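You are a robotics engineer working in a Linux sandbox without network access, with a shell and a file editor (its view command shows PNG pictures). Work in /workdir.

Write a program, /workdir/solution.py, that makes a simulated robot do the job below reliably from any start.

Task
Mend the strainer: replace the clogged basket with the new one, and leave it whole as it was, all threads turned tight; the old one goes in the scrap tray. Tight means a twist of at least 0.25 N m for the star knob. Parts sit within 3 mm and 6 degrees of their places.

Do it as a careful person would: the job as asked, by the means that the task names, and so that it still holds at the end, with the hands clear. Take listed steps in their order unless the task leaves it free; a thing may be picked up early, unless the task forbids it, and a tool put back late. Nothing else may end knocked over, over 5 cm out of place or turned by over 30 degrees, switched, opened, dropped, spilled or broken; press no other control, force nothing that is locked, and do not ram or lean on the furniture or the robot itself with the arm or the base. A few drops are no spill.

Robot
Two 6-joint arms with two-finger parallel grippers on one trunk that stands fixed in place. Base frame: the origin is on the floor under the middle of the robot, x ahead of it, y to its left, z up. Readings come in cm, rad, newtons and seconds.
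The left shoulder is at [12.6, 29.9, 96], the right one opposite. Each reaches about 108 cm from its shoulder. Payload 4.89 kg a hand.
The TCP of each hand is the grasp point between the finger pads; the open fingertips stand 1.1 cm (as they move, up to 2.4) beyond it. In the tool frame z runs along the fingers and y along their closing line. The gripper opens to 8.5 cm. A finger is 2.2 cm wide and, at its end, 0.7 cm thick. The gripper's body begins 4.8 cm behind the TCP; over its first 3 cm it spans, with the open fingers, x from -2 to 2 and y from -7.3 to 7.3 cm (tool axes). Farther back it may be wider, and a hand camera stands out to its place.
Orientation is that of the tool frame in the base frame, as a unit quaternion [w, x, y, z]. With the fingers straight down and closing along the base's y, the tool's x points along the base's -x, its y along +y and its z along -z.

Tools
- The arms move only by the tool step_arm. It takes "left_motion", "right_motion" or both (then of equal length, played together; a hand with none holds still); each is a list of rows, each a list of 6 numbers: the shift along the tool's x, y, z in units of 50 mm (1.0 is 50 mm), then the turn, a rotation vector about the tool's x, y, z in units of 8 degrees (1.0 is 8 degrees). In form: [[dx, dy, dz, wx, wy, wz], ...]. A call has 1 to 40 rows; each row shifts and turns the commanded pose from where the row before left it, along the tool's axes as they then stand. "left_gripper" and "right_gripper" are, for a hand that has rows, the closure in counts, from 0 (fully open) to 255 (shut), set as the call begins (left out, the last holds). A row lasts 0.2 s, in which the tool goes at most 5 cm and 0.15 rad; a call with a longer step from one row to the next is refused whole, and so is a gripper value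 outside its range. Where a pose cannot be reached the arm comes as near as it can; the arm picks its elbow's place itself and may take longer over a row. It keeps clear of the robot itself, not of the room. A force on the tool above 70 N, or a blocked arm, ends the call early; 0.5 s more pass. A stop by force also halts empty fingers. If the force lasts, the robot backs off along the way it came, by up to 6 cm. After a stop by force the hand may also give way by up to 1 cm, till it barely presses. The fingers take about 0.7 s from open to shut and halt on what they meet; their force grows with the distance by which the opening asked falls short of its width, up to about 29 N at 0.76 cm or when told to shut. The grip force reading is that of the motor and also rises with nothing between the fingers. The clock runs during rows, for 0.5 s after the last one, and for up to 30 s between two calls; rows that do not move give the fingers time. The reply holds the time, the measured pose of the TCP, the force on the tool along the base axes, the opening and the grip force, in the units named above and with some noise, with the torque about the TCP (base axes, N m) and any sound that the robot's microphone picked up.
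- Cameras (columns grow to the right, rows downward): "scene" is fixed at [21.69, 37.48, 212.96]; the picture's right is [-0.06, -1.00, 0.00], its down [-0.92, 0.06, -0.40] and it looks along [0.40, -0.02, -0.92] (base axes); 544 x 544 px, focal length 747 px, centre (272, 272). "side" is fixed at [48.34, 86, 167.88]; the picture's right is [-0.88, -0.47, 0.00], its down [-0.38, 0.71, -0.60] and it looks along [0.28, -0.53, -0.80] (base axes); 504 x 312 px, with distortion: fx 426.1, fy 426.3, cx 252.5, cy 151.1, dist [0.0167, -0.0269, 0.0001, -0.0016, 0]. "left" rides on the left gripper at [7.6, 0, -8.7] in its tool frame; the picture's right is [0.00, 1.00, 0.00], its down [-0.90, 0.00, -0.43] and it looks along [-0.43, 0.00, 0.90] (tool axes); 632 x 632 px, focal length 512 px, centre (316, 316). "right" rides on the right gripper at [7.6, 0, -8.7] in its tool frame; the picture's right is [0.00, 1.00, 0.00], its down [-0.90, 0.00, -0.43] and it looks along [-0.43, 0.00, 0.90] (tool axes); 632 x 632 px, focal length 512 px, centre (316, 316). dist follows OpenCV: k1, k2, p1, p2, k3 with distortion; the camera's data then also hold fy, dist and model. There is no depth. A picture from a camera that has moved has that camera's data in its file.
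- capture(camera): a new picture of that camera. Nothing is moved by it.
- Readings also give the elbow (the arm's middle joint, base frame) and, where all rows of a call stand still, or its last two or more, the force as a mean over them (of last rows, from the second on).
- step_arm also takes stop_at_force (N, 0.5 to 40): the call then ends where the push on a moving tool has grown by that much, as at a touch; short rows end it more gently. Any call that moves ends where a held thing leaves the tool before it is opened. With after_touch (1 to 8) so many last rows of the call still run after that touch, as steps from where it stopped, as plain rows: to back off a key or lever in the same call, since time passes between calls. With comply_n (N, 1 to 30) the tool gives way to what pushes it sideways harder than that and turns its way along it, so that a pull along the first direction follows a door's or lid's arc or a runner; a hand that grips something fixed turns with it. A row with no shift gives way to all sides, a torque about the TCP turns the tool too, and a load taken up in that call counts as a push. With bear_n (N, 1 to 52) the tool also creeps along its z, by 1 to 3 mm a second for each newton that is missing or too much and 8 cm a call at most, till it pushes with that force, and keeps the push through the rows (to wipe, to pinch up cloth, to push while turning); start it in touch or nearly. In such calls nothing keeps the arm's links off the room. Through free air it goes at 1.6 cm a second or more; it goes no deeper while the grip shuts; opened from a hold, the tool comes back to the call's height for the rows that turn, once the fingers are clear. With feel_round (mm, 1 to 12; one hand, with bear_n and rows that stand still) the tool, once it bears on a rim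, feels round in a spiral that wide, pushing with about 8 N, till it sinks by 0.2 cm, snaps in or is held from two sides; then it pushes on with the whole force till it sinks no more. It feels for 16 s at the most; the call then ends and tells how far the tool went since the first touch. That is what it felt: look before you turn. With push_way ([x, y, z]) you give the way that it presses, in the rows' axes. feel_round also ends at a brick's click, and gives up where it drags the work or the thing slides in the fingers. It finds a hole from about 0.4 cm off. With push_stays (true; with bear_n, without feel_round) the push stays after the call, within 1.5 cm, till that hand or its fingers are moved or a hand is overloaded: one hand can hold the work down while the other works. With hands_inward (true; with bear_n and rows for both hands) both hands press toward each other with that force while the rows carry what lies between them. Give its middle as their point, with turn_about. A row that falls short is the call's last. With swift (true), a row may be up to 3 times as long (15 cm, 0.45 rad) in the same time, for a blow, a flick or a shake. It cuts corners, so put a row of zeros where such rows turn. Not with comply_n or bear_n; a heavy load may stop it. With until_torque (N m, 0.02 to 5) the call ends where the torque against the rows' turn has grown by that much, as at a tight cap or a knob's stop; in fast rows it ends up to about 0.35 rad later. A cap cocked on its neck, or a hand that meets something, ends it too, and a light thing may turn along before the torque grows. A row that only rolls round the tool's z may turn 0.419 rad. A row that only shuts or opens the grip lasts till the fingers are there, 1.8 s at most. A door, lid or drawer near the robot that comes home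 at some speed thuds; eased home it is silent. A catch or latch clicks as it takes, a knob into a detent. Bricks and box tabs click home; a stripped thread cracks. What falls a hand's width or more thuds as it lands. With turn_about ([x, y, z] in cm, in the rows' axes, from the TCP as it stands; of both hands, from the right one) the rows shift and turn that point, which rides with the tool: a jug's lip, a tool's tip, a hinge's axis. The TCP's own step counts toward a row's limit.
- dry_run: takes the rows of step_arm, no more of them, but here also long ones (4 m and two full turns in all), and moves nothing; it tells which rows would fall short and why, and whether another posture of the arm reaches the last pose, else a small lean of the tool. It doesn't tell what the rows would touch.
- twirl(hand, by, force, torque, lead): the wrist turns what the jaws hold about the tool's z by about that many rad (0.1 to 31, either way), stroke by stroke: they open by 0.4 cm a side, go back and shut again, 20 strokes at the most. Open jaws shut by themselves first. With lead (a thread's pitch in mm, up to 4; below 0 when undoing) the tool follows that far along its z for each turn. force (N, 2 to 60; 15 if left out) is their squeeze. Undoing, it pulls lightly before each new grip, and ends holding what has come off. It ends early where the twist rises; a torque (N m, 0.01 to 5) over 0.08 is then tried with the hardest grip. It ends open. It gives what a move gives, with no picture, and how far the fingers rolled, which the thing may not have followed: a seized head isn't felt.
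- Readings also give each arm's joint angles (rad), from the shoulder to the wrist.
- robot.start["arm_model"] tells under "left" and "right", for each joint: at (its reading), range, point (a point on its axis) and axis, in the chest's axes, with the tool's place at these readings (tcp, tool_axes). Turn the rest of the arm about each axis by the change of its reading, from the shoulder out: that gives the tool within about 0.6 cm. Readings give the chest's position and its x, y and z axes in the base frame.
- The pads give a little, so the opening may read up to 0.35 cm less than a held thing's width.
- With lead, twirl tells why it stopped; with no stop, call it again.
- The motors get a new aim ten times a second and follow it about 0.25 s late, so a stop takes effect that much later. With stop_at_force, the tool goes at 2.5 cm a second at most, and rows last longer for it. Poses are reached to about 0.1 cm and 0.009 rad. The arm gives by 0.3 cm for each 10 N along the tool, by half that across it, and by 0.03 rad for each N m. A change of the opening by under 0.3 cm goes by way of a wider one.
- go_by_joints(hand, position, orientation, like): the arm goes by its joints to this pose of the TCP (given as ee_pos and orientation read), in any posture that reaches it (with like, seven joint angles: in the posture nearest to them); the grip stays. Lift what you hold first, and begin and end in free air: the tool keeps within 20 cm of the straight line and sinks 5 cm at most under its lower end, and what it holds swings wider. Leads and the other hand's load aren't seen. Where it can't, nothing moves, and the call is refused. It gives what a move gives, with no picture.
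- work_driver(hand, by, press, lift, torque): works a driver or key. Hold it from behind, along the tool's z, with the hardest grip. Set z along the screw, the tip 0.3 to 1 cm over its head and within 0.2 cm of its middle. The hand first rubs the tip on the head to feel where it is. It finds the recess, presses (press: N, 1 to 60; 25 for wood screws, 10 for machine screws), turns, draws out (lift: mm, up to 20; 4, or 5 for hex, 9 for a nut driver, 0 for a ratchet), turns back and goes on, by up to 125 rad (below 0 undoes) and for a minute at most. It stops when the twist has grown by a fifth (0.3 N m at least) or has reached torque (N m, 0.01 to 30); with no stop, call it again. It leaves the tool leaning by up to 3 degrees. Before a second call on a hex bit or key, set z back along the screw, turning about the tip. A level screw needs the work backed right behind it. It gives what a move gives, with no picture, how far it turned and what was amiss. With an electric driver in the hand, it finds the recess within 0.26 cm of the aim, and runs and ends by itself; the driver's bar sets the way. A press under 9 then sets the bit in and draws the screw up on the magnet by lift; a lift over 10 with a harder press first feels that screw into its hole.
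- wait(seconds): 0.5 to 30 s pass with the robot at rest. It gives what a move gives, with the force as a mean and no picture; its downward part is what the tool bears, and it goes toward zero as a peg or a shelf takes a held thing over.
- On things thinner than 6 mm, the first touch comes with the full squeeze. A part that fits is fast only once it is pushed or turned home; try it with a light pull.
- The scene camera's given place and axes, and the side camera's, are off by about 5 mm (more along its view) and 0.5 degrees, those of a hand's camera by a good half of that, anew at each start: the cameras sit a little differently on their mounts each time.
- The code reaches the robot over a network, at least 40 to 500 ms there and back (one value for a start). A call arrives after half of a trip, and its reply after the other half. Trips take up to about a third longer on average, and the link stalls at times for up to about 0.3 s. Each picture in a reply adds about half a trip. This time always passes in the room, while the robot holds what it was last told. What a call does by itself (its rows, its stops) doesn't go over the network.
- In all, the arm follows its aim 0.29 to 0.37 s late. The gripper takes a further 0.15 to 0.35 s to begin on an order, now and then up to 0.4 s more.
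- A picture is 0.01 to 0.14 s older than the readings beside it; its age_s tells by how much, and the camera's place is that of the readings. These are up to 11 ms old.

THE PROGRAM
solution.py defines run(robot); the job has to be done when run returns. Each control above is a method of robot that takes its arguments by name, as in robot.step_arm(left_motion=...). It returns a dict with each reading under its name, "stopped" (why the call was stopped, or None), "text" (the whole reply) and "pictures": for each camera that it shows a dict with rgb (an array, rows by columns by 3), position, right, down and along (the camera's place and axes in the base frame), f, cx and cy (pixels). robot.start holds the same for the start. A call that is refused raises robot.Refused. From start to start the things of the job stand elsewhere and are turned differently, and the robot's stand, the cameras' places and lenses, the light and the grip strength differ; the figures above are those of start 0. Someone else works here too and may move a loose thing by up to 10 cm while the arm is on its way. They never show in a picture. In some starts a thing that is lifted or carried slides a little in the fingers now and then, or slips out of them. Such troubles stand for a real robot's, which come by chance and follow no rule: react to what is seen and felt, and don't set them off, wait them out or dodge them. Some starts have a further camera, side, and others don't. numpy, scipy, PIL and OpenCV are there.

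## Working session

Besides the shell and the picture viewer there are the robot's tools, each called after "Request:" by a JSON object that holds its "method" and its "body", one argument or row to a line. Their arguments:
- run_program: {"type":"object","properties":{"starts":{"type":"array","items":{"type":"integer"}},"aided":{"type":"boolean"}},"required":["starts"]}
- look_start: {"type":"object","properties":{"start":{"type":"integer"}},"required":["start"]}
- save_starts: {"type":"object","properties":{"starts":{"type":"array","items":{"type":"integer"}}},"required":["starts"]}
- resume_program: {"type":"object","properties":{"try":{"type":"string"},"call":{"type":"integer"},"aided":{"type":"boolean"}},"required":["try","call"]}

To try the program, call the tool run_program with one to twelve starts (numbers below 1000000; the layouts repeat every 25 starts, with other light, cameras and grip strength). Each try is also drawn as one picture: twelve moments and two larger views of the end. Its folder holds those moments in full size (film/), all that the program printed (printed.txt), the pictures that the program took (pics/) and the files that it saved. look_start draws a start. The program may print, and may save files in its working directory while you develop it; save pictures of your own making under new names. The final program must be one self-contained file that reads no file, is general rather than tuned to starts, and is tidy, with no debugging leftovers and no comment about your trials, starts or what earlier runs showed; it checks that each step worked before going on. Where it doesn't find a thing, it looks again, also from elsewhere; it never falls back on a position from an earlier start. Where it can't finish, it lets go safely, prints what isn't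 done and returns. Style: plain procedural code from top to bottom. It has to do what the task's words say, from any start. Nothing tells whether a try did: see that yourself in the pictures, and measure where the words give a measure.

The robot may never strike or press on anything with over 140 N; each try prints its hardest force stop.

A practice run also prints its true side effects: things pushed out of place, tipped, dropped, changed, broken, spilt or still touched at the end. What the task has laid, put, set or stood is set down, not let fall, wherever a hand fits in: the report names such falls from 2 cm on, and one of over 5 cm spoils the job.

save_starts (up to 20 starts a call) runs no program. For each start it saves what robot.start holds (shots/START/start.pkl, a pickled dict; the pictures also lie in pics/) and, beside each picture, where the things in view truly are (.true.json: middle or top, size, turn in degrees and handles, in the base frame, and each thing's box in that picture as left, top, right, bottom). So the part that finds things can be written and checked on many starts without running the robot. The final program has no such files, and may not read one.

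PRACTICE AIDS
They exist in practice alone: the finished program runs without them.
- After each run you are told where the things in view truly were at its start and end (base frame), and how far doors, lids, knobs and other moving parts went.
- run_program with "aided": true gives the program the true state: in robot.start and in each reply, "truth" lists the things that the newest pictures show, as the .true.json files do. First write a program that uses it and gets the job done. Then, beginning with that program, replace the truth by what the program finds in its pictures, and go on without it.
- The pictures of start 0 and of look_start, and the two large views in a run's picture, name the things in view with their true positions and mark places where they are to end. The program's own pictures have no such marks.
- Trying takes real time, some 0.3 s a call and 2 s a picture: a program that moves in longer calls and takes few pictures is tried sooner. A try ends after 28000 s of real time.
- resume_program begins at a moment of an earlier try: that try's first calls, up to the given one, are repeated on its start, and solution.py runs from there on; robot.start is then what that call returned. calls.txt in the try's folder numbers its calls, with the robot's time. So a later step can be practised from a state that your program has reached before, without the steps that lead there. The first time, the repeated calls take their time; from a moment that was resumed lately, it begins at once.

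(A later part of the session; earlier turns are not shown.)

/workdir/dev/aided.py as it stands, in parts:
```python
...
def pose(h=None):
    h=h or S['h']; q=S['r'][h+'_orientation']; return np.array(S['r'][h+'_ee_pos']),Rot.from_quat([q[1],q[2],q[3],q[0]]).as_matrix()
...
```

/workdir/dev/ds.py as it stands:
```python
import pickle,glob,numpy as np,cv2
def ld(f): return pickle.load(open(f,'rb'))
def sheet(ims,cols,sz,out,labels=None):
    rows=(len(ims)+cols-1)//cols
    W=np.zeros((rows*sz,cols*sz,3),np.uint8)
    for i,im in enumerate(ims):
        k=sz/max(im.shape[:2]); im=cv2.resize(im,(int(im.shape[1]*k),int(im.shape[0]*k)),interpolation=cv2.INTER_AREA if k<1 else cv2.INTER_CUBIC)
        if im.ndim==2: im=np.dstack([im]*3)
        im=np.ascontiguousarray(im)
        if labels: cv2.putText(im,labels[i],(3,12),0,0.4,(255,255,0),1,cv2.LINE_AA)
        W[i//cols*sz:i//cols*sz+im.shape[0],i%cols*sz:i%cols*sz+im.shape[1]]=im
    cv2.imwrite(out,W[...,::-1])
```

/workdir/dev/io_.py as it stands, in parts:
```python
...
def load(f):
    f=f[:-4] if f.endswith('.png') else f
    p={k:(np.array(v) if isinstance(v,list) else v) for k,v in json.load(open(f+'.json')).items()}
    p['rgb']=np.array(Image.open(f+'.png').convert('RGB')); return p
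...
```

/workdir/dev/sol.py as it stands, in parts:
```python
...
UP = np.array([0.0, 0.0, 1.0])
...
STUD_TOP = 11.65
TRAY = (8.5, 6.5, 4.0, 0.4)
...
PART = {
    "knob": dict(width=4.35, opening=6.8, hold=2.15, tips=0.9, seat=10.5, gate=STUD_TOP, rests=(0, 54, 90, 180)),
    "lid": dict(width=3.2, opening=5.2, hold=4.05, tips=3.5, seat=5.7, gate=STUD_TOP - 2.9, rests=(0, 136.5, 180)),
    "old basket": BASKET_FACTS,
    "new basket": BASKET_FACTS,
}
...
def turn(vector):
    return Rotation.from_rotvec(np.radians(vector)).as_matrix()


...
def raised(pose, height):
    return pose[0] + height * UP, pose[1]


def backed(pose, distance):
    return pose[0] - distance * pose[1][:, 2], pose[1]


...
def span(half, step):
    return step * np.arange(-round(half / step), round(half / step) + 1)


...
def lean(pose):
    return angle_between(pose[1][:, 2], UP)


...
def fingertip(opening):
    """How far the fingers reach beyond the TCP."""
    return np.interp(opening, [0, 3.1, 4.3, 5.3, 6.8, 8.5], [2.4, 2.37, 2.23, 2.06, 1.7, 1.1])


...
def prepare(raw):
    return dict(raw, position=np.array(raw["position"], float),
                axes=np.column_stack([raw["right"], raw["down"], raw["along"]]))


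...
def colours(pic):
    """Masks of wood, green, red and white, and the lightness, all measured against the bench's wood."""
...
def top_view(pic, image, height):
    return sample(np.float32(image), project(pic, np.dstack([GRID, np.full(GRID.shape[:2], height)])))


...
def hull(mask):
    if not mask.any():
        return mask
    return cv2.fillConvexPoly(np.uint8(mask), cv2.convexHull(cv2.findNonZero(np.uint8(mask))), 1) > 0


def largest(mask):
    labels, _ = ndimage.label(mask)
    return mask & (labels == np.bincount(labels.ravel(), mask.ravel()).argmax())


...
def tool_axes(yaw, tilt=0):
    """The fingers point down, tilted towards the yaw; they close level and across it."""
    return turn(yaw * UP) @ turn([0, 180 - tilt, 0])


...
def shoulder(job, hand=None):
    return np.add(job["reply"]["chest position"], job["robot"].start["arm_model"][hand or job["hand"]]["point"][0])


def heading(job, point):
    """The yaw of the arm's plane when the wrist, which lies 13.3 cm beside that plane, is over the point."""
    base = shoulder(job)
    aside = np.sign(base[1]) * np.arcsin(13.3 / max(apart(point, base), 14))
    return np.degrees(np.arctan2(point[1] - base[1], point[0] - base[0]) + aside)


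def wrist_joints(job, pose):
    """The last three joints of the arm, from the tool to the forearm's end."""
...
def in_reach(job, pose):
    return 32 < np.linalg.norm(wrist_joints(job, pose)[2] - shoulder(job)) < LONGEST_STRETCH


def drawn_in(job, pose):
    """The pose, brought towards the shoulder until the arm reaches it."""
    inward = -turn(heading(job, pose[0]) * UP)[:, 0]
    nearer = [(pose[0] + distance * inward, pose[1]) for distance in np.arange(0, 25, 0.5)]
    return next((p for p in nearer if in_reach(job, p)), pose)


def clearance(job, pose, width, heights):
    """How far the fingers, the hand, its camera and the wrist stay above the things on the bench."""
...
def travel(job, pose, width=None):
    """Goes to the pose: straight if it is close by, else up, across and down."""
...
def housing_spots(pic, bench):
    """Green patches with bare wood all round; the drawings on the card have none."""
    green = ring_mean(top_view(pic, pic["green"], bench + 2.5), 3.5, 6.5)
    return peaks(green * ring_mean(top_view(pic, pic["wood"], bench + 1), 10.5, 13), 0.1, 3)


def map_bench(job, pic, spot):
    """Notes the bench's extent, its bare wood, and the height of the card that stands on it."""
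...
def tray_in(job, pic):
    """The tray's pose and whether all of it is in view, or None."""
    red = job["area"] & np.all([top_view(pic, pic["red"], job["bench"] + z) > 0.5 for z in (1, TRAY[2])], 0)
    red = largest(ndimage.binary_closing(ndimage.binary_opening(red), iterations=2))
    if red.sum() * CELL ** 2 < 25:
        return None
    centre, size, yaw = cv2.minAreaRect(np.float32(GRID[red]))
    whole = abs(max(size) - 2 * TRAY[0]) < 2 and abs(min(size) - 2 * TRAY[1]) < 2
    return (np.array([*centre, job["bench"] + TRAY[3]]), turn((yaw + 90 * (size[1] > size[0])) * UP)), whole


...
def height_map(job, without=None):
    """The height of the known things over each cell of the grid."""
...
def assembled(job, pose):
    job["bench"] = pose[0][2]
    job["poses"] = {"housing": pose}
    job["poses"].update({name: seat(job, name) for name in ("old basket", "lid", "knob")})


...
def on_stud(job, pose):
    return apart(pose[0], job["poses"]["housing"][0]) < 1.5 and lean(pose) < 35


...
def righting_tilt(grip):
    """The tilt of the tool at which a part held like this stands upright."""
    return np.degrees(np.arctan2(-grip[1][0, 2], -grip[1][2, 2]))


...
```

```bash
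cd /workdir/dev; sed -n 421,1000p part2.py; cat trace.py; cat tst3.py
```

```text
    """The tool's pose at which the held part rests on the spot, with its axis at that lean."""
    axes = tool_axes(yaw, (righting_tilt(grip) + rest + 180) % 360 - 180)
    if rest == 0:
        axes = turn(np.degrees(np.cross(axes @ grip[1][:, 2], UP))) @ axes
    return resting(name, axes @ grip[1], spot)[0] - axes @ grip[0], axes


def serves(job, name, grip, goal):
    """Whether a part held like this can be brought to its goal without a change of grip."""
    if goal == "bench":
        return True
    spot = job["tray"][0] if goal == "tray" else seat(job, name)[0]
    limit = 50 if goal == "tray" else 5 if name == "knob" else 26
    pose = holding_pose(name, grip, spot, heading(job, spot))
    lifted = raised(pose, job["bench"] + STUD_TOP + 1.1 - spot[2] if goal == "housing" else 5)
    return abs(righting_tilt(grip)) < limit and in_reach(job, pose) and in_reach(job, lifted)


def choose_grasp(job, name, pose, goal):
    """The tool's pose for grasping: clear of everything, as nearly along the part's axis as the arm can."""
    facts, axis, heights = PART[name], pose[1][:, 2], height_map(job, name)
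    ahead, upright = heading(job, pose[0]), lean(pose) < 20
    if upright or lean(pose) > 170:
        yaws = ahead + span(105, 15)
    else:
        yaws = np.degrees(np.arctan2(axis[1], axis[0])) + np.array([0, 180])
    options = []
    for yaw in yaws:
        swing = abs((yaw - ahead + 180) % 360 - 180)
        for tilt in [] if swing > 140 else [0] if name == "knob" and on_stud(job, pose) else span(55, 5):
            deep = "basket" in name and not on_stud(job, pose) and (abs(tilt) > 26 or not upright)
            hold = pose[0] + axis * (5.0 if deep else facts["hold"])
            floor = pose[0][2] + facts["tips"] if upright and not deep else extent(name, pose)[0] + 0.3
            axes = tool_axes(yaw, tilt)
            if on_stud(job, pose):
                axes = turn(np.degrees(np.cross(UP, axis)) * (lean(pose) > 3)) @ axes
            t = np.radians(tilt)
            back = fingertip(facts["width"]) + (floor + 1.1 * abs(np.sin(t)) - hold[2]) / np.cos(t)
            grasp = backed((hold, axes), max(back, 0))
            if back > fingertip(facts["width"]) + 0.05 or not in_reach(job, grasp) or not in_reach(job, backed(grasp, 4.5)):
                continue
            if on_stud(job, pose) and not in_reach(job, raised(grasp, job["bench"] + STUD_TOP + 1.1 - pose[0][2])):
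                continue
            room = min(clearance(job, grasp, width, heights) for width in (facts["width"], facts["opening"]))
            if room < 0.1:
                continue
            aside = min(clearance(job, (grasp[0] + shift, axes), 8.5, heights) for shift in lattice((-1, 1), (-1, 1), [0]))
            grip = compose(inverse(grasp), pose)
            cost = abs(righting_tilt(grip)) + 0.3 * abs(tilt) + 0.1 * swing + 15 * (aside < 0)
            options.append((cost + 60 * (not serves(job, name, grip, goal)), grasp))
    if not options:
        raise RuntimeError("the hand can't get round it")
    return min(options, key=lambda option: option[0])[1]


def reach_round(job, name, pose, goal):
    """Brings the open fingers round the part, looking on the way that it stays where it was."""
    width = PART[name]["opening"] if on_stud(job, pose) or name == "lid" else min(PART[name]["opening"] + 0.8, 8.5)
    grasp = choose_grasp(job, name, pose, goal)
    trace("grasp", name, grasp[0], "tilt", angle_between(grasp[1][:, 2], -UP))
    for distance in (4.5, 0):
        if distance:
            travel(job, backed(grasp, distance), width)
        elif move(job, grasp, step=0.5, stop_at_force=8):
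            raise RuntimeError("the fingers met something")
        seen = recognise(job, hand_picture(job), name, pose)
        if seen is None or np.linalg.norm(middle(name, seen) - middle(name, pose)) > 0.5:
            raise RuntimeError("it has moved")
        grasp, pose = (grasp[0] + middle(name, seen) - middle(name, pose), grasp[1]), seen
    move(job, grasp)
    settle(job, grasp, 0.1)
    return pose


def note_grip(job, name, pose):
    if abs(opening(job) - PART[name]["width"]) > 0.45:
        raise RuntimeError("the fingers didn't close on it")
    job["held"], job["grip"] = name, compose(inverse(tool_pose(job)), pose)
    job["grip"][0][1] = 0


def lift(job):
    """Lifts the held part, gently while it is on the stud, and sees how it sits in the fingers."""
    start = job["aim"]
    top = raised(start, max(travel_height(job, start[1]) - start[0][2], 1))
    if on_stud(job, compose(start, job["grip"])):
        if move(job, top, step=0.5, stop_at_force=25):
            raise RuntimeError("it sticks on the stud")
    else:
        move(job, raised(start, 1.5), drawn_in(job, top), step=1.5)


def measure_grip(job):
    """Sees how the part sits in the fingers; returns the picture, or None if that can't be made out."""
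    name, tool, pic = job["held"], tool_pose(job), hand_picture(job)
    quality, pose = fit_held(pic, name, tool, job["grip"], job["poses"])
    trace("held", name, quality, pose[0], lean(pose), compose(inverse(tool), pose)[0], pic=pic, show=(name, pose))
    if quality < GOOD_FIT:
        return None
    job["grip"], job["poses"][name] = compose(inverse(tool), pose), pose
    return pic


def release(job):
    name, job["held"] = job["held"], None
    job["poses"][name] = compose(tool_pose(job), job["grip"])
    move(job, width=PART[name]["opening"])
    move(job, drawn_in(job, backed(job["aim"], 6)), step=1.5)


def height_over(job, spot):
    return extent(job["held"], compose(tool_pose(job), job["grip"]))[0] - spot[2]


def choose_setting(job, spots):
    """The spot, yaw and lean for setting the held part down, as upright as this grip allows."""
    name, grip, heights = job["held"], job["grip"], height_map(job)
    for rest in sorted(PART[name]["rests"] + tuple(-r for r in PART[name]["rests"]), key=abs):
        for spot in spots:
            for swing in (0, 30, -30, 60, -60, 90, -90) if rest == 0 else (90, -90, 60, -60, 30, -30, 0):
                yaw = heading(job, spot) + swing
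                pose = holding_pose(name, grip, spot, yaw, rest)
                if angle_between(pose[1][:, 2], -UP) < 62 and usable(job, pose, PART[name]["opening"], heights):
                    if in_reach(job, raised(pose, 5)):
                        return spot, yaw, rest
    raise RuntimeError("there is no place in reach to set it down")


def set_down(job, goal):
    """Sets the held part on the bench or in the tray, and lets go once it touches."""
    name = job["held"]
    for _ in range(4):
        spot, yaw, rest = choose_setting(job, [job["tray"][0]] if goal == "tray" else free_spots(job))
        pose = holding_pose(name, job["grip"], spot, yaw, rest)
        trace("set", name, spot, "rest", rest, "tilt", angle_between(pose[1][:, 2], -UP))
        travel(job, drawn_in(job, raised(pose, 9)))
        pic = measure_grip(job)
        if goal == "tray" and pic is not None:
            tray = tray_in(job, dict(pic, **colours(pic)))
            if tray is None:
                raise RuntimeError("the tray is gone")
            if not over_tray(job, tray[0][0], -4):
                job["tray"] = tray[0]
                continue
        pose = holding_pose(name, job["grip"], spot, yaw, rest)
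        move(job, raised(pose, 4.5), step=1.5)
        if not move(job, raised(pose, 0.8), step=0.5, stop_at_force=5):
            move(job, raised(pose, -1.0), step=0.2, stop_at_force=4)
        trace("down", height_over(job, spot))
        if height_over(job, spot) < 1.2:
            return release(job)
        job["taken"].append(spot)
        move(job, drawn_in(job, raised(job["aim"], 5)))
    raise RuntimeError("something is in the way of setting it down")


def line_up(job, height):
    """Brings the held part onto the stud's axis at that height over the bench, as one picture shows both."""
    name, pic = job["held"], measure_grip(job)
    if pic is None:
        raise RuntimeError("it can't be seen how it sits in the fingers")
    quality, housing, _ = refine([pic], "housing", job["poses"]["housing"], (0.1, 0.1, 0, 0, 0, 0, 0.3), job["poses"])
    trace("housing", quality, housing[0] - job["poses"]["housing"][0])
    axis = housing[0] if quality > GOOD_FIT else job["poses"]["housing"][0]
    if abs(righting_tilt(job["grip"])) > (8 if name == "knob" else 32):
        raise RuntimeError("it has swung in the fingers")
    pose = holding_pose(name, job["grip"], axis + height * UP, heading(job, axis))
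    move(job, pose, step=0.5)
    return pose


def slip_on(job):
    """Lowers the held part over the stud to its seat; the knob, to where its thread starts."""
    name, bench = job["held"], job["bench"]
    facts, site = PART[name], job["poses"]["housing"][0]
    home = STUD_TOP - 0.35 if name == "knob" else facts["seat"]
    travel(job, holding_pose(name, job["grip"], site + (STUD_TOP + 1.1) * UP, heading(job, site)))
    height = STUD_TOP + 0.8
    if name != "knob":
        settle(job, line_up(job, height), 0.1)
        height = facts["gate"] + 0.6 if name == "lid" else facts["seat"] + 1.5
        if move(job, raised(job["aim"], height - STUD_TOP - 0.8), step=0.5, stop_at_force=5):
            move(job, raised(job["aim"], 0.8), step=0.5)
            height = height_over(job, site)
    for attempt in range(4):
        pose = line_up(job, height)
        settle(job, pose, 0.05)
        trace("lined", tool_pose(job)[0] - pose[0])
        move(job, raised(pose, home - 0.6 - height), step=0.2, stop_at_force=5)
        trace("touch", height_over(job, site) - home, tool_pose(job)[0] - pose[0], job["reply"][job["hand"] + "_force"])
        if height_over(job, site) > home + 0.2 and attempt:
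            feel = {job["hand"] + "_motion": [[0.0] * 6], "push_way": (job["aim"][1].T @ -UP).tolist()}
            take_reply(job, job["robot"].step_arm(bear_n=8, feel_round=3, **feel))
            job["aim"] = tool_pose(job)
            trace("felt", height_over(job, site) - home, job["reply"]["text"][-200:])
        if height_over(job, site) < home + 0.2:
            return
        move(job, raised(job["aim"], 0.7), step=0.5)
        height = height_over(job, site)
    raise RuntimeError("it doesn't go down to its seat")


def twirl(job, **options):
    job["reply"] = job["robot"].twirl(hand=job["hand"], **options)
    job["aim"] = tool_pose(job)
    trace("twirl", job["aim"][0], job["reply"]["stopped"], job["reply"]["text"].split("\n")[-2:])
    return job["reply"]["stopped"] or ""


def unscrew(job):
    """Turns the knob, which the fingers are round, off its thread and holds it."""
    job["tight"], options = False, dict(force=30)
    for _ in range(6):
        stopped = twirl(job, by=-31, lead=-PITCH, **options)
        if "come off" in stopped:
            return note_grip(job, "knob", (tool_pose(job)[0] - 3.4 * UP, LEVEL))
        if stopped:
            options = dict(force=60, torque=1.5)
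    raise RuntimeError("it hasn't come off its thread")


def tighten(job):
    """Turns the knob, which the fingers are round, down its thread until the twist has risen."""
    job["held"], job["poses"]["knob"] = None, seat(job, "knob")
    for _ in range(6):
        stopped = twirl(job, by=31, lead=PITCH, force=20, torque=TIGHT)
        if stopped:
            job["tight"] = "torque asked" in stopped
            break
        if recognise(job, hand_picture(job), "knob", seat(job, "knob")) is None:
            break
        pose = job["poses"]["knob"][0] + 3.2 * UP, job["aim"][1]
        move(job, pose, step=0.3)
    move(job, raised(job["aim"], 4), step=1.5)


def free_hand(job):
    """After a setback: sets down what is held, opens the hand and lifts it clear."""
    for _ in range(3):
        try:
            if job["held"]:
                lift(job)
                set_down(job, "bench")
                return
            take_reply(job, job["robot"].wait(seconds=1.5))
            move(job, width=max(opening(job), 7.2))
            move(job, drawn_in(job, backed(job["aim"], 5)), step=1.0)
            return
        except RuntimeError as trouble:
            print(f"While freeing the hand: {trouble}.")
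    if job["held"]:
        move(job, raised(job["aim"], -height_over(job, job["bench"] * UP) - 1), step=0.5, stop_at_force=5)
        release(job)


# ---------------------------------------------------------------- the job

def in_place(job, name, pose, goal):
    site = job["poses"]["housing"][0]
    if goal == "bench":
        return apart(middle(name, pose), site) > 5
    if goal == "tray":
        return over_tray(job, middle(name, pose), -2) and extent(name, pose)[0] < job["bench"] + 1.2
    off = pose[0] - seat(job, name)[0]
    return apart(pose[0], site) < 0.22 and abs(off[2]) < 0.25 and lean(pose) < 3.5 and (name != "knob" or job["tight"])


def bring(job, name, goal):
    """Brings a part to the bench, the tray or its seat in the housing, and returns once it is seen there."""
    for _ in range(12):
        try:
            if goal == "tray":
                find_tray(job)
            pose = find(job, name)
            if in_place(job, name, pose, goal):
                return
            screwed_on = name == "knob" and on_stud(job, pose)
            pose = reach_round(job, name, pose, goal)
            if screwed_on and goal == "housing" and not job["tight"]:
                tighten(job)
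                continue
            if screwed_on:
                unscrew(job)
            else:
                move(job, width=0)
                note_grip(job, name, pose)
            lift(job)
            if not serves(job, name, job["grip"], goal):
                set_down(job, "bench")
            elif goal != "housing":
                set_down(job, goal)
            else:
                slip_on(job)
                if name == "knob":
                    tighten(job)
                else:
                    release(job)
        except (RuntimeError, job["robot"].Refused) as trouble:
            print(f"The {name}: {trouble}; trying again.")
            trace("!!", trouble)
            free_hand(job)
    raise LookupError(f"the {name} couldn't be brought to the {goal}")


def run(robot):
    job = dict(robot=robot, reply=robot.start, bench=BENCH_GUESS, mount=np.zeros(6), poses={}, tray=None,
               held=None, tight=False, dropped=False, taken=[], overviews={})
    TRACE["job"] = job
    steps = [("knob", "bench"), ("lid", "bench"), ("old basket", "tray"),
             ("new basket", "housing"), ("lid", "housing"), ("knob", "housing")]
    try:
        survey(job)
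        while steps:
            trace("==", *steps[0])
            bring(job, *steps[0])
            steps.pop(0)
        print("The strainer is mended.")
    except (LookupError, RuntimeError, robot.Refused) as trouble:
        print(f"Stopped: {trouble}. Not done: " + ", ".join(f"{name} to the {goal}" for name, goal in steps) + ".")
        free_hand(job)
    go_to_rest(job)


TRACE = {"n": 0}


def trace(*items, pic=None, show=None):
    def text(x):
        if isinstance(x, np.ndarray): return "[" + " ".join("%.2f" % v for v in x.ravel()) + "]"
        if isinstance(x, (float, np.floating)): return "%.2f" % x
        if isinstance(x, (list, tuple)): return "(" + " ".join(text(v) for v in x) + ")"
        return str(x)
    job = TRACE["job"]
    tag = ""
    if pic is not None:
        import pickle
        TRACE["n"] += 1
        tag = " #%d" % TRACE["n"]
        keep = {k: v for k, v in pic.items() if k in ("position", "axes", "f", "cx", "cy")}
        keep["png"] = cv2.imencode(".png", pic["rgb"])[1]
        pickle.dump(dict(pic=keep, show=show, tool=tool_pose(job), opening=opening(job), poses=dict(job["poses"]), text=" ".join(text(x) for x in items), bench=job["bench"]), open("t%03d.pkl" % TRACE["n"], "wb"))
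    with open("trace.txt", "a") as f:
        f.write("%5.0f %s%s\n" % (job["reply"]["clock"], " ".join(text(x) for x in items), tag))
from ds import *
from sol import *
import json,types,sol
sol.trace=lambda *a,**k:None
ims=[];labs=[]
items=[(f.split('/')[2],ld(f)['pictures']['scene'],{t['name']:t for t in (lambda t:t if isinstance(t,list) else t['things'])(json.load(open(glob.glob(f[:-9]+'pics/*scene*.true.json')[0])))},ld(f)) for f in sorted(glob.glob('../shots/*/start.pkl'),key=lambda f:int(f.split('/')[2]))]
items=[('r'+f.split('/')[2][9:],ld(f)['pic'],ld(f)['truth'],items[0][3]) for f in sorted(glob.glob('../runs/009*/01_survey.pkl'))]+items
for k,raw,T,st in items:
    job=dict(robot=types.SimpleNamespace(start=st),reply=st,bench=74.,poses={},tray=None,held=None,taken=[],overviews={})
    pic=dict(prepare(raw),**colours(raw)); hs=housing_spots(pic,74.)
    c=lambda n:np.array(T[n]['centre']) if n in T else np.full(3,np.nan)
    if not hs: print(k,'no housing'); continue
    job['hand']=min(('left','right'),key=lambda h:apart(hs[0],shoulder(job,h)))
    map_bench(job,pic,hs[0]); assembled(job,(np.array([*hs[0],74.]),turn([0,0,T['strainer housing']['yaw']])))
    tr=tray_in(job,pic); job['tray']=tr and tr[0]
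    ss=stray_spots(job,pic,'new basket')
    if ss: job['poses']['new basket']=ss[0],LEVEL
    fs=free_spots(job)
    print(k,len(hs),'H %.1f'%apart(hs[0],c('strainer housing')),'T',tr and '%.1f %s'%(apart(tr[0][0],T['scrap']['top']),tr[1]),'B',['%.1f'%apart(s,c('basket')) for s in ss],len(fs))
    if k.isdigit() and int(k)<25:
        assembled(job,(np.array([*c('strainer housing')[:2],74.]),turn([0,0,T['strainer housing']['yaw']]))); job['poses']['new basket']=np.array([*c('basket')[:2],74.]),LEVEL
        out=[]
        for n,g in [("knob", "bench"), ("lid", "bench"), ("old basket", "tray"),("new basket", "housing"), ("lid", "housing"), ("knob", "housing")]:
          for _ in range(3):
            try:
                P=job['poses'][n]; G=choose_grasp(job,n,P,g); job['held']=n; job['grip']=compose(inverse(G),P); ok=serves(job,n,job['grip'],g)
                out.append('%s t%.0f y%.0f%s'%(n[:3],righting_tilt(job['grip']),np.degrees(np.arctan2(-G[1][0,1],G[1][1,1]))-heading(job,P[0]),'' if ok else ' VIA'))
                if g=='housing' and ok: job['poses'][n]=seat(job,n)
                else:
                    sp,yaw,rest=choose_setting(job,[job['tray'][0]] if g=='tray' and ok else free_spots(job)); job['poses'][n]=sp,LEVEL
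                    if rest: out.append('REST')
                job['held']=None
                if ok: break
            except RuntimeError as e: out.append('%s FAIL %s'%(n,e)); job['held']=None; break
        print('     ',' | '.join(out))
    im=np.uint8(top_view(pic,pic['rgb'],74.)*(0.55+0.45*job['area'][...,None])); h=height_map(job)-74
    im[...,2]=np.where(h>0.1,np.clip(100+h*6,0,255),im[...,2]); im=np.ascontiguousarray(im)
    for i,s in enumerate(fs[:3]): cv2.circle(im,tuple(np.int32((s[:2]-GRID[0,0])/CELL)[::-1]),12-3*i,(0,255,0),2)
    ims.append(im[60:480,150:720][::-1,::-1]); labs.append(k)
sheet([ims[i] for i in (1,3,4,9,16,17,18,20,28,29,31,44)],4,480,'/tmp/v/a.png')
```

```bash
cd /workdir/dev; cat ds.py; cat > d8.py <<'EOF'
from ds import *
from sol import *
import json,types,sol
sol.trace=lambda *a,**k:None
f='../shots/8/start.pkl'; st=ld(f); raw=st['pictures']['scene']
T={t['name']:t for t in (lambda t:t if isinstance(t,list) else t['things'])(json.load(open(glob.glob(f[:-9]+'pics/*scene*.true.json')[0])))}
job=dict(robot=types.SimpleNamespace(start=st),reply=st,bench=74.,poses={},tray=None,held=None,taken=[],overviews={})
pic=dict(prepare(raw),**colours(raw)); hs=housing_spots(pic,74.)
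c=lambda n:np.array(T[n]['centre'])
job['hand']='left'
map_bench(job,pic,hs[0]); assembled(job,(np.array([*c('strainer housing')[:2],74.]),turn([0,0,T['strainer housing']['yaw']])))
print(c('strainer housing'),shoulder(job))
for n in ('knob','lid','old basket'):
  P=job['poses'][n]; H=height_map(job,n)
  for tilt in (0,5,10):
    for sw in (-60,-30,0,30,60):
      ax=tool_axes(heading(job,P[0])+sw,tilt); g=(P[0]+UP*(PART[n]['hold']+1),ax)
      print(n,tilt,sw,'stretch %.1f %.1f'%tuple(np.linalg.norm(wrist_joints(job,q)[2]-shoulder(job)) for q in (g,raised(g,6))),'clear %.1f'%clearance(job,g,PART[n]['opening'],H))
im=np.uint8(top_view(pic,pic['rgb'],74.)*(0.55+0.45*job['area'][...,None])); h=height_map(job)-74
im[...,2]=np.where(h>0.1,np.clip(100+h*6,0,255),im[...,2]); im=np.ascontiguousarray(im)
sheet([im[60:480,150:720][::-1,::-1],raw['rgb']],2,700,'/tmp/v/a.png')
EOF
python d8.py
```

```text
import pickle,glob,numpy as np,cv2
def ld(f): return pickle.load(open(f,'rb'))
def sheet(ims,cols,sz,out,labels=None):
    rows=(len(ims)+cols-1)//cols
    W=np.zeros((rows*sz,cols*sz,3),np.uint8)
    for i,im in enumerate(ims):
        k=sz/max(im.shape[:2]); im=cv2.resize(im,(int(im.shape[1]*k),int(im.shape[0]*k)),interpolation=cv2.INTER_AREA if k<1 else cv2.INTER_CUBIC)
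        if im.ndim==2: im=np.dstack([im]*3)
        im=np.ascontiguousarray(im)
        if labels: cv2.putText(im,labels[i],(3,12),0,0.4,(255,255,0),1,cv2.LINE_AA)
        W[i//cols*sz:i//cols*sz+im.shape[0],i%cols*sz:i%cols*sz+im.shape[1]]=im
    cv2.imwrite(out,W[...,::-1])
[92.6 19.3 79.8] [ 5.99 42.02 96.01]
knob 0 -60 stretch 80.1 81.5 clear 1.5
knob 0 -30 stretch 80.1 81.5 clear 1.5
knob 0 0 stretch 80.1 81.5 clear 1.5
knob 0 30 stretch 80.1 81.5 clear 1.5
knob 0 60 stretch 80.1 81.5 clear 1.5
knob 5 -60 stretch 78.7 80.1 clear 1.4
knob 5 -30 stretch 78.0 79.4 clear 1.4
knob 5 0 stretch 77.9 79.3 clear 1.4
knob 5 30 stretch 78.4 79.7 clear 1.4
knob 5 60 stretch 79.3 80.7 clear 1.4
knob 10 -60 stretch 77.4 78.8 clear 1.3
knob 10 -30 stretch 76.0 77.3 clear 1.3
knob 10 0 stretch 75.8 77.1 clear 1.3
knob 10 30 stretch 76.7 78.0 clear 1.3
knob 10 60 stretch 78.5 79.8 clear 1.3
lid 0 -60 stretch 79.6 80.8 clear 0.5
lid 0 -30 stretch 79.6 80.8 clear 0.5
lid 0 0 stretch 79.6 80.8 clear 0.5
lid 0 30 stretch 79.6 80.8 clear 0.5
lid 0 60 stretch 79.6 80.8 clear 0.5
lid 5 -60 stretch 78.2 79.4 clear 0.4
lid 5 -30 stretch 77.5 78.7 clear 0.4
lid 5 0 stretch 77.4 78.6 clear 0.4
lid 5 30 stretch 77.9 79.0 clear 0.4
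lid 5 60 stretch 78.8 80.0 clear 0.4
lid 10 -60 stretch 76.9 78.0 clear 0.3
lid 10 -30 stretch 75.5 76.6 clear 0.3
lid 10 0 stretch 75.3 76.4 clear 0.3
lid 10 30 stretch 76.2 77.3 clear 0.3
lid 10 60 stretch 78.0 79.1 clear 0.3
old basket 0 -60 stretch 79.3 80.3 clear -3.6
old basket 0 -30 stretch 79.3 80.3 clear -3.6
old basket 0 0 stretch 79.3 80.3 clear -3.6
old basket 0 30 stretch 79.3 80.3 clear -3.6
old basket 0 60 stretch 79.3 80.3 clear -3.6
old basket 5 -60 stretch 77.9 78.9 clear -3.6
old basket 5 -30 stretch 77.2 78.2 clear -3.6
old basket 5 0 stretch 77.1 78.1 clear -3.6
old basket 5 30 stretch 77.5 78.5 clear -3.6
old basket 5 60 stretch 78.5 79.5 clear -3.6
old basket 10 -60 stretch 76.6 77.6 clear -3.7
old basket 10 -30 stretch 75.2 76.2 clear -3.7
old basket 10 0 stretch 75.0 75.9 clear -3.7
old basket 10 30 stretch 75.9 76.8 clear -3.7
old basket 10 60 stretch 77.7 78.7 clear -3.7
```

View /tmp/v/a.png

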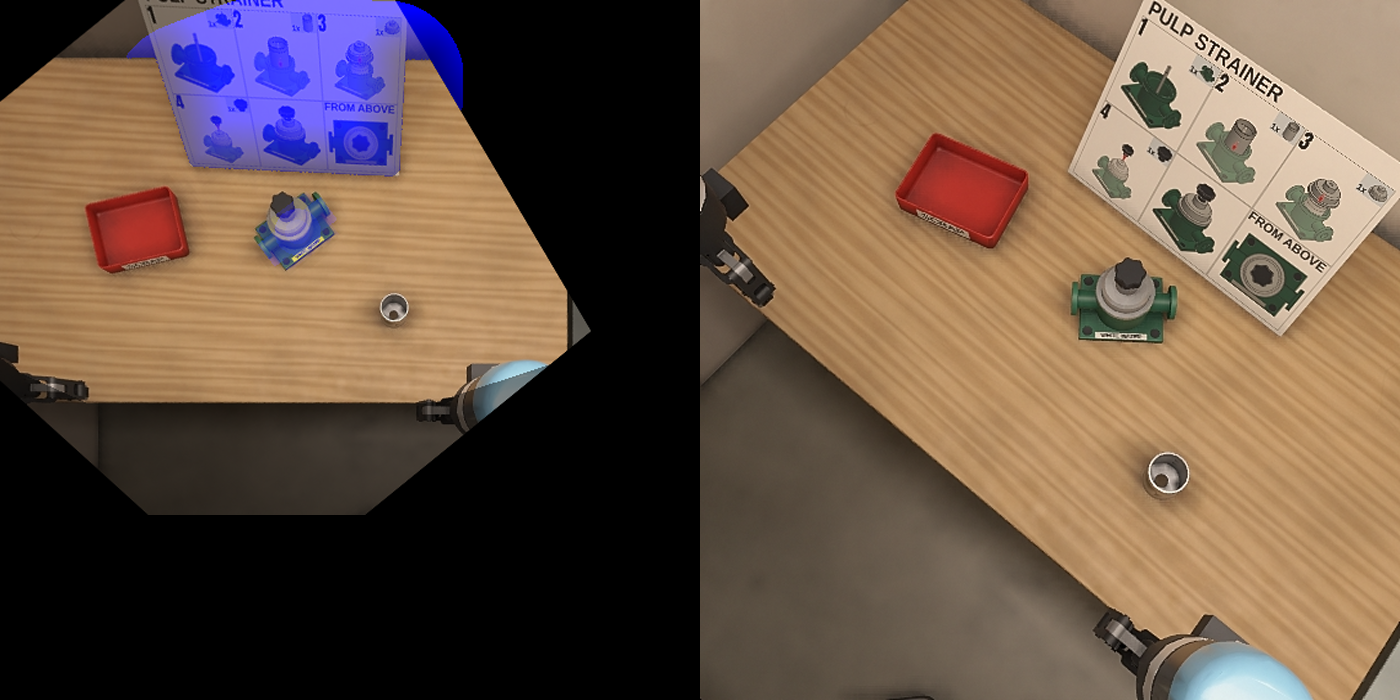

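```bash
cd /workdir/dev; python - <<'EOF'
s=open('part2.py').read()
s=s.replace('''    red = job["area"] & np.all([top_view(pic, pic["red"], job["bench"] + z) > 0.5 for z in (1, TRAY[2])], 0)
    red = largest(ndimage.binary_closing(ndimage.binary_opening(red), iterations=2))
''','''    views = [job["area"] & (top_view(pic, pic["red"], job["bench"] + z) > 0.5) for z in (0, TRAY[2])]
    red = np.all([hull(largest(ndimage.binary_closing(ndimage.binary_opening(view), iterations=2))) for view in views], 0)
''')
s=s.replace('''    return abs(righting_tilt(grip)) < limit and in_reach(job, pose) and in_reach(job, lifted)
''','''    return abs(righting_tilt(grip)) < limit and (name == "knob" or in_reach(job, pose) and in_reach(job, lifted))
''')
s=s.replace('''        for tilt in [] if swing > 140 else [0] if name == "knob" and on_stud(job, pose) else span(55, 5):''','''        for tilt in [] if swing > 140 else [0] if screwed_on else span(55, 5):''')
s=s.replace('''    ahead, upright = heading(job, pose[0]), lean(pose) < 20
''','''    ahead, upright, screwed_on = heading(job, pose[0]), lean(pose) < 20, name == "knob" and on_stud(job, pose)
''')
s=s.replace('''            if back > fingertip(facts["width"]) + 0.05 or not in_reach(job, grasp) or not in_reach(job, backed(grasp, 4.5)):
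                continue
            if on_stud(job, pose) and not in_reach(job, raised(grasp, job["bench"] + STUD_TOP + 1.1 - pose[0][2])):
                continue
''','''            way = [grasp, backed(grasp, 4.5), raised(grasp, (job["bench"] + STUD_TOP + 1.1 - pose[0][2]) * on_stud(job, pose))]
            if back > fingertip(facts["width"]) + 0.05 or not (screwed_on or all(in_reach(job, p) for p in way)):
                continue
''')
s=s.replace('''            travel(job, backed(grasp, distance), width)''','''            travel(job, drawn_in(job, backed(grasp, distance)), width)''')
open('part2.py','w').write(s)
EOF
cat part1.py part2.py trace.py > sol.py; time python tst3.py 2>&1 | cut -c1-170
```

```text
r1 3 H 1.6 T 1.1 True B ['1.3'] 12
r15 3 H 1.1 T 1.2 True B ['1.7'] 12
r8 3 H 1.0 T 0.7 True B ['0.6'] 12
r9 3 H 1.1 T 1.0 True B ['1.6'] 12
0 3 H 0.2 T 0.1 True B ['0.6', '44.0'] 12
      kno t0 y0 | lid t0 y0 | old t0 y0 | new t0 y0 | lid t0 y0 | kno t0 y0
1 3 H 1.6 T 1.1 True B ['1.3', '52.8', '44.3', '46.8'] 12
      kno t0 y0 | lid t0 y0 | old t0 y0 | new t0 y0 | lid t0 y0 | kno t0 y0
2 3 H 0.9 T 1.0 True B ['0.4', '70.9'] 12
      kno t0 y0 | lid t0 y0 | old t0 y0 | new t10 y0 | lid t0 y0 | kno t0 y0
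3 3 H 0.4 T 0.9 True B ['1.3'] 12
      kno t0 y-0 | lid t0 y-0 | old t0 y-0 | new t0 y0 | lid t0 y0 | kno t0 y0
4 3 H 1.8 T 1.4 True B ['1.8', '55.1', '68.1', '60.5'] 12
      kno t0 y-0 | lid t0 y-0 | old t5 y-0 | new t10 y-0 | lid t0 y0 | kno t0 y0
5 3 H 0.6 T 0.6 True B ['0.2', '68.5', '57.8', '56.9'] 12
      kno t0 y0 | lid t0 y0 | old t0 y0 | new t0 y-0 | lid t0 y0 | kno t0 y0
6 3 H 0.8 T 1.0 True B ['0.4'] 12
      kno t0 y0 | lid t0 y0 | old t0 y0 | new t0 y0 | lid t0 y0 | kno t0 y-0
7 3 H 0.8 T 1.9 True B ['0.9', '75.7', '19.5', '69.5'] 12
      kno t0 y0 | lid t0 y0 | old t0 y0 | new t10 y-0 | lid t0 y0 | kno t0 y-0
8 3 H 1.0 T 0.7 True B ['0.6', '20.3', '75.1', '24.7'] 12
      kno t0 y0 | lid t5 y0 | old t5 y0 | new t5 y0 | lid t5 y0 | kno t0 y0
9 3 H 1.0 T 1.0 True B ['1.6', '24.4', '38.2', '39.3'] 12
      kno t0 y0 | lid t0 y0 | old t5 y0 | new t0 y0 | lid t0 y0 | kno t0 y0
10 3 H 1.2 T 1.0 True B ['0.3', '54.7', '33.9'] 12
      kno t0 y0 | lid t0 y0 | old t0 y0 | new t0 y0 | lid t0 y0 | kno t0 y0
11 3 H 0.4 T 0.1 True B ['0.2', '34.3'] 12
      kno t0 y0 | lid t0 y0 | old t0 y0 | new t0 y-0 | lid t0 y0 | kno t0 y0
12 3 H 1.0 T 3.0 False B ['1.1'] 11
      kno t0 y-0 | lid t0 y-0 | old t15 y-0 | new t0 y0 | lid t0 y0 | kno t0 y0
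13 3 H 0.3 T 0.3 True B ['1.1'] 12
      kno t0 y0 | lid t0 y0 | old t0 y0 | new t0 y-0 | lid t0 y0 | kno t0 y0
14 3 H 1.3 T 0.9 True B ['0.3', '51.8', '58.3', '71.7'] 12
      kno t0 y0 | lid t0 y0 | old t0 y0 | new t0 y0 | lid t0 y0 | kno t0 y0
15 3 H 1.1 T 1.2 True B ['1.7'] 12
      kno t0 y-0 | lid t0 y-0 | old t0 y-0 | new t30 y-0 VIA | new t0 y-0 | lid t0 y0 | kno t0 y0
16 3 H 1.2 T 1.4 True B ['1.6'] 12
      kno t0 y0 | lid t0 y0 | old t0 y0 | new t5 y0 | lid t0 y0 | kno t0 y0
17 3 H 0.2 T 0.6 True B ['0.2', '55.3', '48.1', '50.3'] 12
      kno t0 y0 | lid t0 y0 | old t0 y0 | new t0 y0 | lid t0 y-0 | kno t0 y-0
18 3 H 1.8 T 1.6 True B ['1.2', '70.1'] 12
      kno t0 y0 | lid t0 y0 | old t0 y0 | new t0 y0 | lid t0 y-0 | kno t0 y0
19 3 H 0.9 T 0.1 True B ['0.1', '55.6'] 12
      kno t0 y-0 | lid t0 y-0 | old t0 y-0 | new t0 y0 | lid t0 y-0 | kno t0 y0
20 3 H 1.6 T 1.2 True B ['1.3', '43.2', '30.1'] 12
      kno t0 y0 | lid t0 y0 | old t0 y0 | new t15 y0 | lid t0 y0 | kno t0 y0
21 3 H 1.1 T 1.3 True B ['0.8', '68.4', '81.3', '79.1'] 12
      kno t0 y0 | lid t0 y0 | old t0 y0 | new t0 y0 | lid t0 y0 | kno t0 y-0
22 3 H 0.7 T 0.6 True B ['0.4'] 12
      kno t0 y0 | lid t0 y0 | old t0 y0 | new t0 y0 | lid t0 y0 | kno t0 y0
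23 3 H 1.5 T 1.3 True B ['1.0', '43.0', '40.3', '49.5'] 12
      kno t0 y0 | lid t0 y0 | old t0 y0 | new t0 y0 | lid t0 y0 | kno t0 y0
24 3 H 0.8 T 0.4 True B ['1.1'] 12
      kno t0 y0 | lid t0 y0 | old t0 y0 | new t35 y0 VIA | new t0 y0 | lid t0 y-0 | kno t0 y0
125 3 H 1.3 T 1.4 True B ['0.5'] 12
226 3 H 1.5 T 1.6 True B ['2.2', '44.3', '35.7', '37.3'] 12
327 3 H 1.4 T 1.7 True B ['2.2', '52.0', '61.9', '55.9'] 12
428 3 H 0.4 T 0.8 True B ['0.5', '30.4'] 12
529 3 H 0.9 T 0.8 True B ['0.3'] 12
630 3 H 0.3 T 0.1 True B ['0.4', '18.6'] 12
731 3 H 1.2 T 0.5 True B ['0.9'] 12
832 3 H 0.8 T 0.4 True B ['0.2'] 12
933 3 H 1.4 T 1.2 True B ['1.7', '25.4', '28.5', '20.9'] 12
1034 3 H 0.6 T 0.4 True B ['0.8', '47.9', '32.4', '43.2'] 12
1135 3 H 0.3 T 3.1 False B ['0.9', '42.2', '55.3', '49.2'] 12
1236 3 H 1.6 T 1.2 False B ['1.5', '51.5'] 12
1337 3 H 1.2 T 1.1 True B ['1.3', '31.4'] 12
1438 3 H 1.6 T 1.4 True B ['1.3'] 12
1539 3 H 1.3 T 1.3 True B ['1.0', '13.9', '10.1', '17.1'] 12
1640 3 H 0.3 T 0.3 True B ['33.5', '1.4', '63.8'] 9
1741 3 H 0.5 T 0.5 True B ['0.4', '53.1', '70.7', '59.9'] 12
1842 3 H 1.3 T 1.1 True B ['1.8', '74.6'] 12
1943 3 H 0.8 T 0.5 True B ['1.0'] 12
2044 3 H 1.8 T 1.4 True B ['1.6', '66.3', '60.9', '72.7'] 12
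real	1m37.186s
user	1m34.699s
sys	0m2.831s
```

```bash
cd /workdir/dev; cp sol.py ../solution.py; ls ../runs
```

```text
003_start0
004_start0
005_start0
006_start0
007_start0
009_start1
009_start15
009_start8
009_start9
```

Request:
{"method": "run_program", "body": {
  "starts": [1,8]
}}

```text
start 1: the program ran to its end; ended at 779 s after 181 calls; force stops 0; side effects: none; picture: runs/010_start1/film.png
truly, at the start (base frame, cm): strainer housing middle [80.2, 33.0, 79.8], turned -166.0 degrees; basket middle [80.1, 11.7, 77.4], turned -55.0 degrees; strainer lid middle [80.2, 33.0, 82.1], turned -166.0 degrees; star knob middle [80.2, 33.0, 86.0], turned -166.0 degrees; scrap top [80.4, 57.0, 74.4], turned -92.0 degrees
truly, at the end (base frame, cm): strainer housing middle [80.2, 33.0, 79.8], turned -166.0 degrees; basket middle [80.2, 32.9, 78.7], turned -38.0 degrees; strainer lid middle [80.2, 33.0, 82.1], turned -172.0 degrees; star knob middle [80.2, 33.0, 86.0], turned 152.0 degrees; clogged basket middle [80.5, 57.0, 77.8], turned -148.0 degrees; scrap top [80.4, 57.0, 74.4], turned -92.0 degrees
The lid: it slipped out of the fingers; trying again.
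The lid: it slipped out of the fingers; trying again.
The strainer is mended.

start 8: the program ran to its end; ended at 500 s after 151 calls; force stops 0; side effects: none; picture: runs/010_start8/film.png
truly, at the start (base frame, cm): strainer housing middle [92.6, 19.3, 79.8], turned -53.0 degrees; basket middle [75.8, -0.7, 77.4], turned 143.0 degrees; strainer lid middle [92.6, 19.3, 82.1], turned -53.0 degrees; star knob middle [92.6, 19.3, 86.0], turned -53.0 degrees; scrap top [92.0, 50.1, 74.4], turned -77.0 degrees
truly, at the end (base frame, cm): strainer housing middle [92.6, 19.3, 79.8], turned -53.0 degrees; basket middle [81.1, 18.4, 76.7], turned -131.0 degrees; strainer lid middle [78.8, 32.8, 76.4], turned -44.0 degrees; star knob middle [76.2, 13.8, 75.4], turned -57.0 degrees; clogged basket middle [92.2, 50.2, 77.8], turned -33.0 degrees; scrap top [92.0, 50.1, 74.4], turned -77.0 degrees
The new basket: it slipped out of the fingers; trying again.
The new basket: the hand can't get round it; trying again.
The new basket: the hand can't get round it; trying again.
The new basket: the hand can't get round it; trying again.
The new basket: the hand can't get round it; trying again.
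The new basket: the hand can't get round it; trying again.
The new basket: the hand can't get round it; trying again.
The new basket: the hand can't get round it; trying again.
The new basket: the hand can't get round it; trying again.
The new basket: the hand can't get round it; trying again.
The new basket: the hand can't get round it; trying again.
The new basket: the hand can't get round it; trying again.
Stopped: the new basket couldn't be brought to the housing. Not done: new basket to the housing, lid to the housing, knob to the housing.
```

```bash
cd /workdir/runs; cut -c1-220 010_start1/trace.txt; echo; cut -c1-220 010_start8/trace.txt
```

```text
   35 calib 5 0.76 [80.35 32.93 73.97] [-0.14 -0.08 -0.31 -0.17 -0.39 0.12]
   35 == knob bench
   38 near knob 0.66 [80.37 32.95 84.51] 0.50 #1
   38 grasp knob [80.36 32.96 87.63] tilt 0.00
   42 near knob 0.68 [80.34 32.95 84.49] 0.15 #2
   46 near knob 0.69 [80.33 32.94 84.52] 0.25 #3
  124 twirl [80.23 32.97 88.12] None (fingers rolled: -15.184 strokes: 6)
  192 twirl [80.25 32.96 88.53] None (fingers rolled: -12.566 strokes: 5)
  258 twirl [80.27 33.04 89.42] it has come off its thread and is still held (strokes: 5 stopped: it has come off its thread and is still held)
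  260 set knob [69.25 17.75 73.97] rest 0 tilt 0.41
  267 held knob 0.67 [69.32 17.68 82.83] 0.59 [-0.14 0.00 3.60] #4
  276 down -0.01
  283 near knob 0.74 [69.23 17.76 73.98] 0.51 #5
  283 == lid bench
  288 near lid 0.63 [80.35 32.96 79.75] 0.46 #6
  288 grasp lid [80.32 32.97 85.61] tilt 0.00
  291 near lid 0.64 [80.38 32.95 79.72] 0.29 #7
  295 near lid 0.63 [80.33 32.95 79.75] 0.21 #8
  305 !! it slipped out of the fingers
  314 wide lid ((0.68 [80.51 32.87 79.99] 3.22)) #9
  318 near lid 0.66 [80.44 32.86 80.13] 3.20 #10
  318 grasp lid [80.15 33.01 85.99] tilt 3.20
  321 near lid 0.62 [80.45 32.87 80.04] 3.13 #11
  325 near lid 0.68 [80.44 32.89 80.05] 2.94 #12
  335 set lid [67.00 43.00 73.97] rest 0 tilt 0.17
  340 held lid 0.68 [66.98 42.93 83.20] 0.40 [-0.08 -0.01 5.84] #13
  348 down 0.05
  355 near lid 0.61 [67.11 43.00 73.94] 0.84 #14
  355 == old basket tray
  365 near old basket 0.69 [80.33 32.93 75.41] 0.50 #15
  365 grasp old basket [80.28 32.95 82.74] tilt 0.00
  368 near old basket 0.62 [80.29 32.95 75.40] 0.46 #16
  372 near old basket 0.56 [80.30 32.97 75.34] 0.55 #17
  386 set old basket [80.50 56.88 74.37] rest 0 tilt 0.33
  390 held old basket 0.56 [80.42 56.83 83.43] 0.16 [-0.12 -0.06 7.40] #18
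  399 down 0.05
  409 near old basket 0.69 [80.65 56.95 74.45] 0.66 #19
  409 == new basket housing
  416 near new basket 0.71 [80.23 11.62 73.90] 0.36 #20
  416 grasp new basket [80.21 11.66 81.24] tilt 0.00
  419 near new basket 0.61 [80.24 11.67 73.95] 0.46 #21
  423 near new basket 0.61 [80.24 11.67 73.99] 0.72 #22
  436 held new basket 0.63 [80.21 32.89 86.72] 0.25 [-0.06 -0.00 7.33] #23
  436 housing 0.60 [0.02 0.01 0.00]
  447 held new basket 0.68 [80.43 32.95 76.81] 0.57 [-0.02 -0.01 7.28] #24
  447 housing 0.69 [-0.00 0.02 0.00]
  455 lined [0.04 0.00 0.00]
  458 touch 0.03 [0.02 -0.07 -1.45] (0.30 0.10 1.50)
  464 near new basket 0.67 [80.37 32.83 75.36] 0.11 #25
  464 == lid housing
  469 near lid 0.61 [67.09 42.99 73.92] 1.10 #26
  469 grasp lid [67.02 42.98 79.77] tilt 0.00
  472 near lid 0.61 [67.05 42.99 73.98] 0.49 #27
  477 near lid 0.65 [67.01 42.98 73.96] 0.12 #28
  486 !! it slipped out of the fingers
  495 wide lid ((0.68 [67.04 43.14 73.86] 1.25)) #29
  499 near lid 0.61 [67.01 43.16 73.91] 1.06 #30
  499 grasp lid [66.94 43.13 79.77] tilt 0.00
  502 near lid 0.62 [66.96 43.11 73.97] 0.49 #31
  506 near lid 0.66 [66.91 43.12 73.97] 0.13 #32
  520 held lid 0.70 [80.51 33.08 86.64] 0.10 [0.03 0.00 5.84] #33
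  520 housing 0.58 [0.01 0.00 0.00]
  530 held lid 0.67 [80.35 33.08 83.39] 0.22 [0.04 -0.02 5.82] #34
  530 housing 0.70 [0.00 0.01 0.00]
  536 lined [-0.04 -0.01 -0.03]
  541 touch 0.07 [-0.06 -0.01 -3.57] (-0.90 0.10 -1.30)
  547 near lid 0.62 [80.38 32.95 79.77] 0.44 #35
  547 == knob housing
  552 near knob 0.73 [69.21 17.76 73.99] 0.55 #36
  552 grasp knob [69.19 17.77 77.11] tilt 0.00
  556 near knob 0.72 [69.20 17.76 73.99] 0.16 #37
  560 near knob 0.69 [69.18 17.77 73.98] 0.03 #38
  573 held knob 0.68 [80.33 33.03 86.74] 0.26 [-0.00 -0.00 3.16] #39
  573 housing 0.69 [-0.00 -0.00 0.00]
  581 lined [-0.04 -0.01 0.08]
  584 touch -0.00 [-0.05 0.03 -1.15] (0.50 0.20 1.00)
  653 twirl [80.28 33.02 88.26] None (fingers rolled: 18.326 strokes: 7)
  653 near knob 0.71 [80.39 32.94 84.93] 0.21 #40
  728 twirl [80.23 32.99 88.03] None (fingers rolled: 15.708 strokes: 6)
  728 near knob 0.68 [80.38 32.97 84.63] 0.08 #41
  769 twirl [80.14 32.97 87.92] the twist at the wrist rose to the torque asked for (strokes: 4 stopped: the twist at the wrist rose to the torque asked for)
  774 near knob 0.67 [80.34 33.00 84.41] 0.67 #42

   28 calib 5 0.79 [92.78 19.35 73.97] [-0.17 -0.04 -0.29 0.29 -0.02 -0.07]
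   28 == knob bench
   31 near knob 0.74 [92.76 19.36 84.50] 0.10 #1
   31 grasp knob [92.75 19.36 87.62] tilt 0.00
   34 near knob 0.71 [92.73 19.38 84.49] 0.06 #2
   38 near knob 0.72 [92.70 19.38 84.49] 0.04 #3
  111 twirl [92.63 19.35 87.88] None (fingers rolled: -15.184 strokes: 6)
  177 twirl [92.67 19.33 88.18] None (fingers rolled: -12.566 strokes: 5)
  242 twirl [92.67 19.32 89.13] it has come off its thread and is still held (strokes: 5 stopped: it has come off its thread and is still held)
  244 set knob [76.25 13.75 73.97] rest 0 tilt 0.47
  250 held knob 0.73 [76.34 13.68 82.69] 0.22 [-0.16 0.03 3.52] #4
  258 down -0.03
  264 near knob 0.80 [76.31 13.87 74.00] 0.31 #5
  264 == lid bench
  268 near lid 0.75 [92.75 19.36 79.69] 0.20 #6
  268 grasp lid [92.58 19.39 85.63] tilt 5.00
  271 near lid 0.74 [92.66 19.35 79.82] 0.32 #7
  275 near lid 0.73 [92.74 19.35 79.70] 0.21 #8
  284 set lid [79.00 32.75 73.97] rest 0 tilt 4.74
  288 held lid 0.75 [79.00 32.79 82.95] 0.33 [0.37 0.03 6.00] #9
  296 down -0.11
  302 near lid 0.66 [78.99 32.82 73.89] 0.47 #10
  302 == old basket tray
  311 near old basket 0.75 [92.67 19.40 75.48] 0.40 #11
  311 grasp old basket [92.52 19.41 82.91] tilt 5.00
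  314 near old basket 0.66 [92.77 19.36 75.29] 0.54 #12
  318 near old basket 0.59 [92.76 19.36 75.27] 0.60 #13
  329 set old basket [92.27 50.16 74.37] rest 0 tilt 4.58
  334 held old basket 0.58 [92.37 50.03 83.25] 0.16 [0.54 -0.02 7.51] #14
  342 down -0.06
  352 near old basket 0.75 [92.32 50.18 74.39] 0.61 #15
  352 == new basket housing
  358 near new basket 0.68 [75.98 -0.72 73.86] 0.66 #16
  358 grasp new basket [75.84 -0.63 81.28] tilt 5.00
  361 near new basket 0.66 [75.95 -0.69 73.92] 0.69 #17
  365 near new basket 0.63 [75.97 -0.72 73.92] 0.83 #18
  380 !! it slipped out of the fingers
  389 wide new basket ((0.55 [91.97 19.41 81.19] 176.30) (0.49 [93.27 21.18 76.97] 94.06)) #19
  394 near new basket 0.42 [91.98 19.53 81.11] 176.33 #20
  396 near new basket 0.43 [93.88 20.42 76.95] 94.50 #21
  396 !! the hand can't get round it
  405 near new basket 0.46 [94.56 19.52 76.89] 94.89 #22
  405 !! the hand can't get round it
  413 near new basket 0.45 [94.59 19.50 76.87] 94.94 #23
  413 !! the hand can't get round it
  422 near new basket 0.46 [94.40 19.70 76.75] 95.19 #24
  422 !! the hand can't get round it
  430 near new basket 0.46 [94.44 19.71 76.63] 95.66 #25
  430 !! the hand can't get round it
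  439 near new basket 0.48 [94.43 19.72 76.52] 95.19 #26
  439 !! the hand can't get round it
  448 near new basket 0.47 [94.48 19.70 76.52] 95.31 #27
  448 !! the hand can't get round it
  456 near new basket 0.46 [94.45 19.74 76.45] 94.90 #28
  456 !! the hand can't get round it
  465 near new basket 0.45 [94.43 19.77 76.41] 94.36 #29
  465 !! the hand can't get round it
  474 near new basket 0.45 [94.43 19.77 76.41] 94.57 #30
  474 !! the hand can't get round it
  482 near new basket 0.43 [94.43 19.79 76.40] 94.37 #31
  482 !! the hand can't get round it
```

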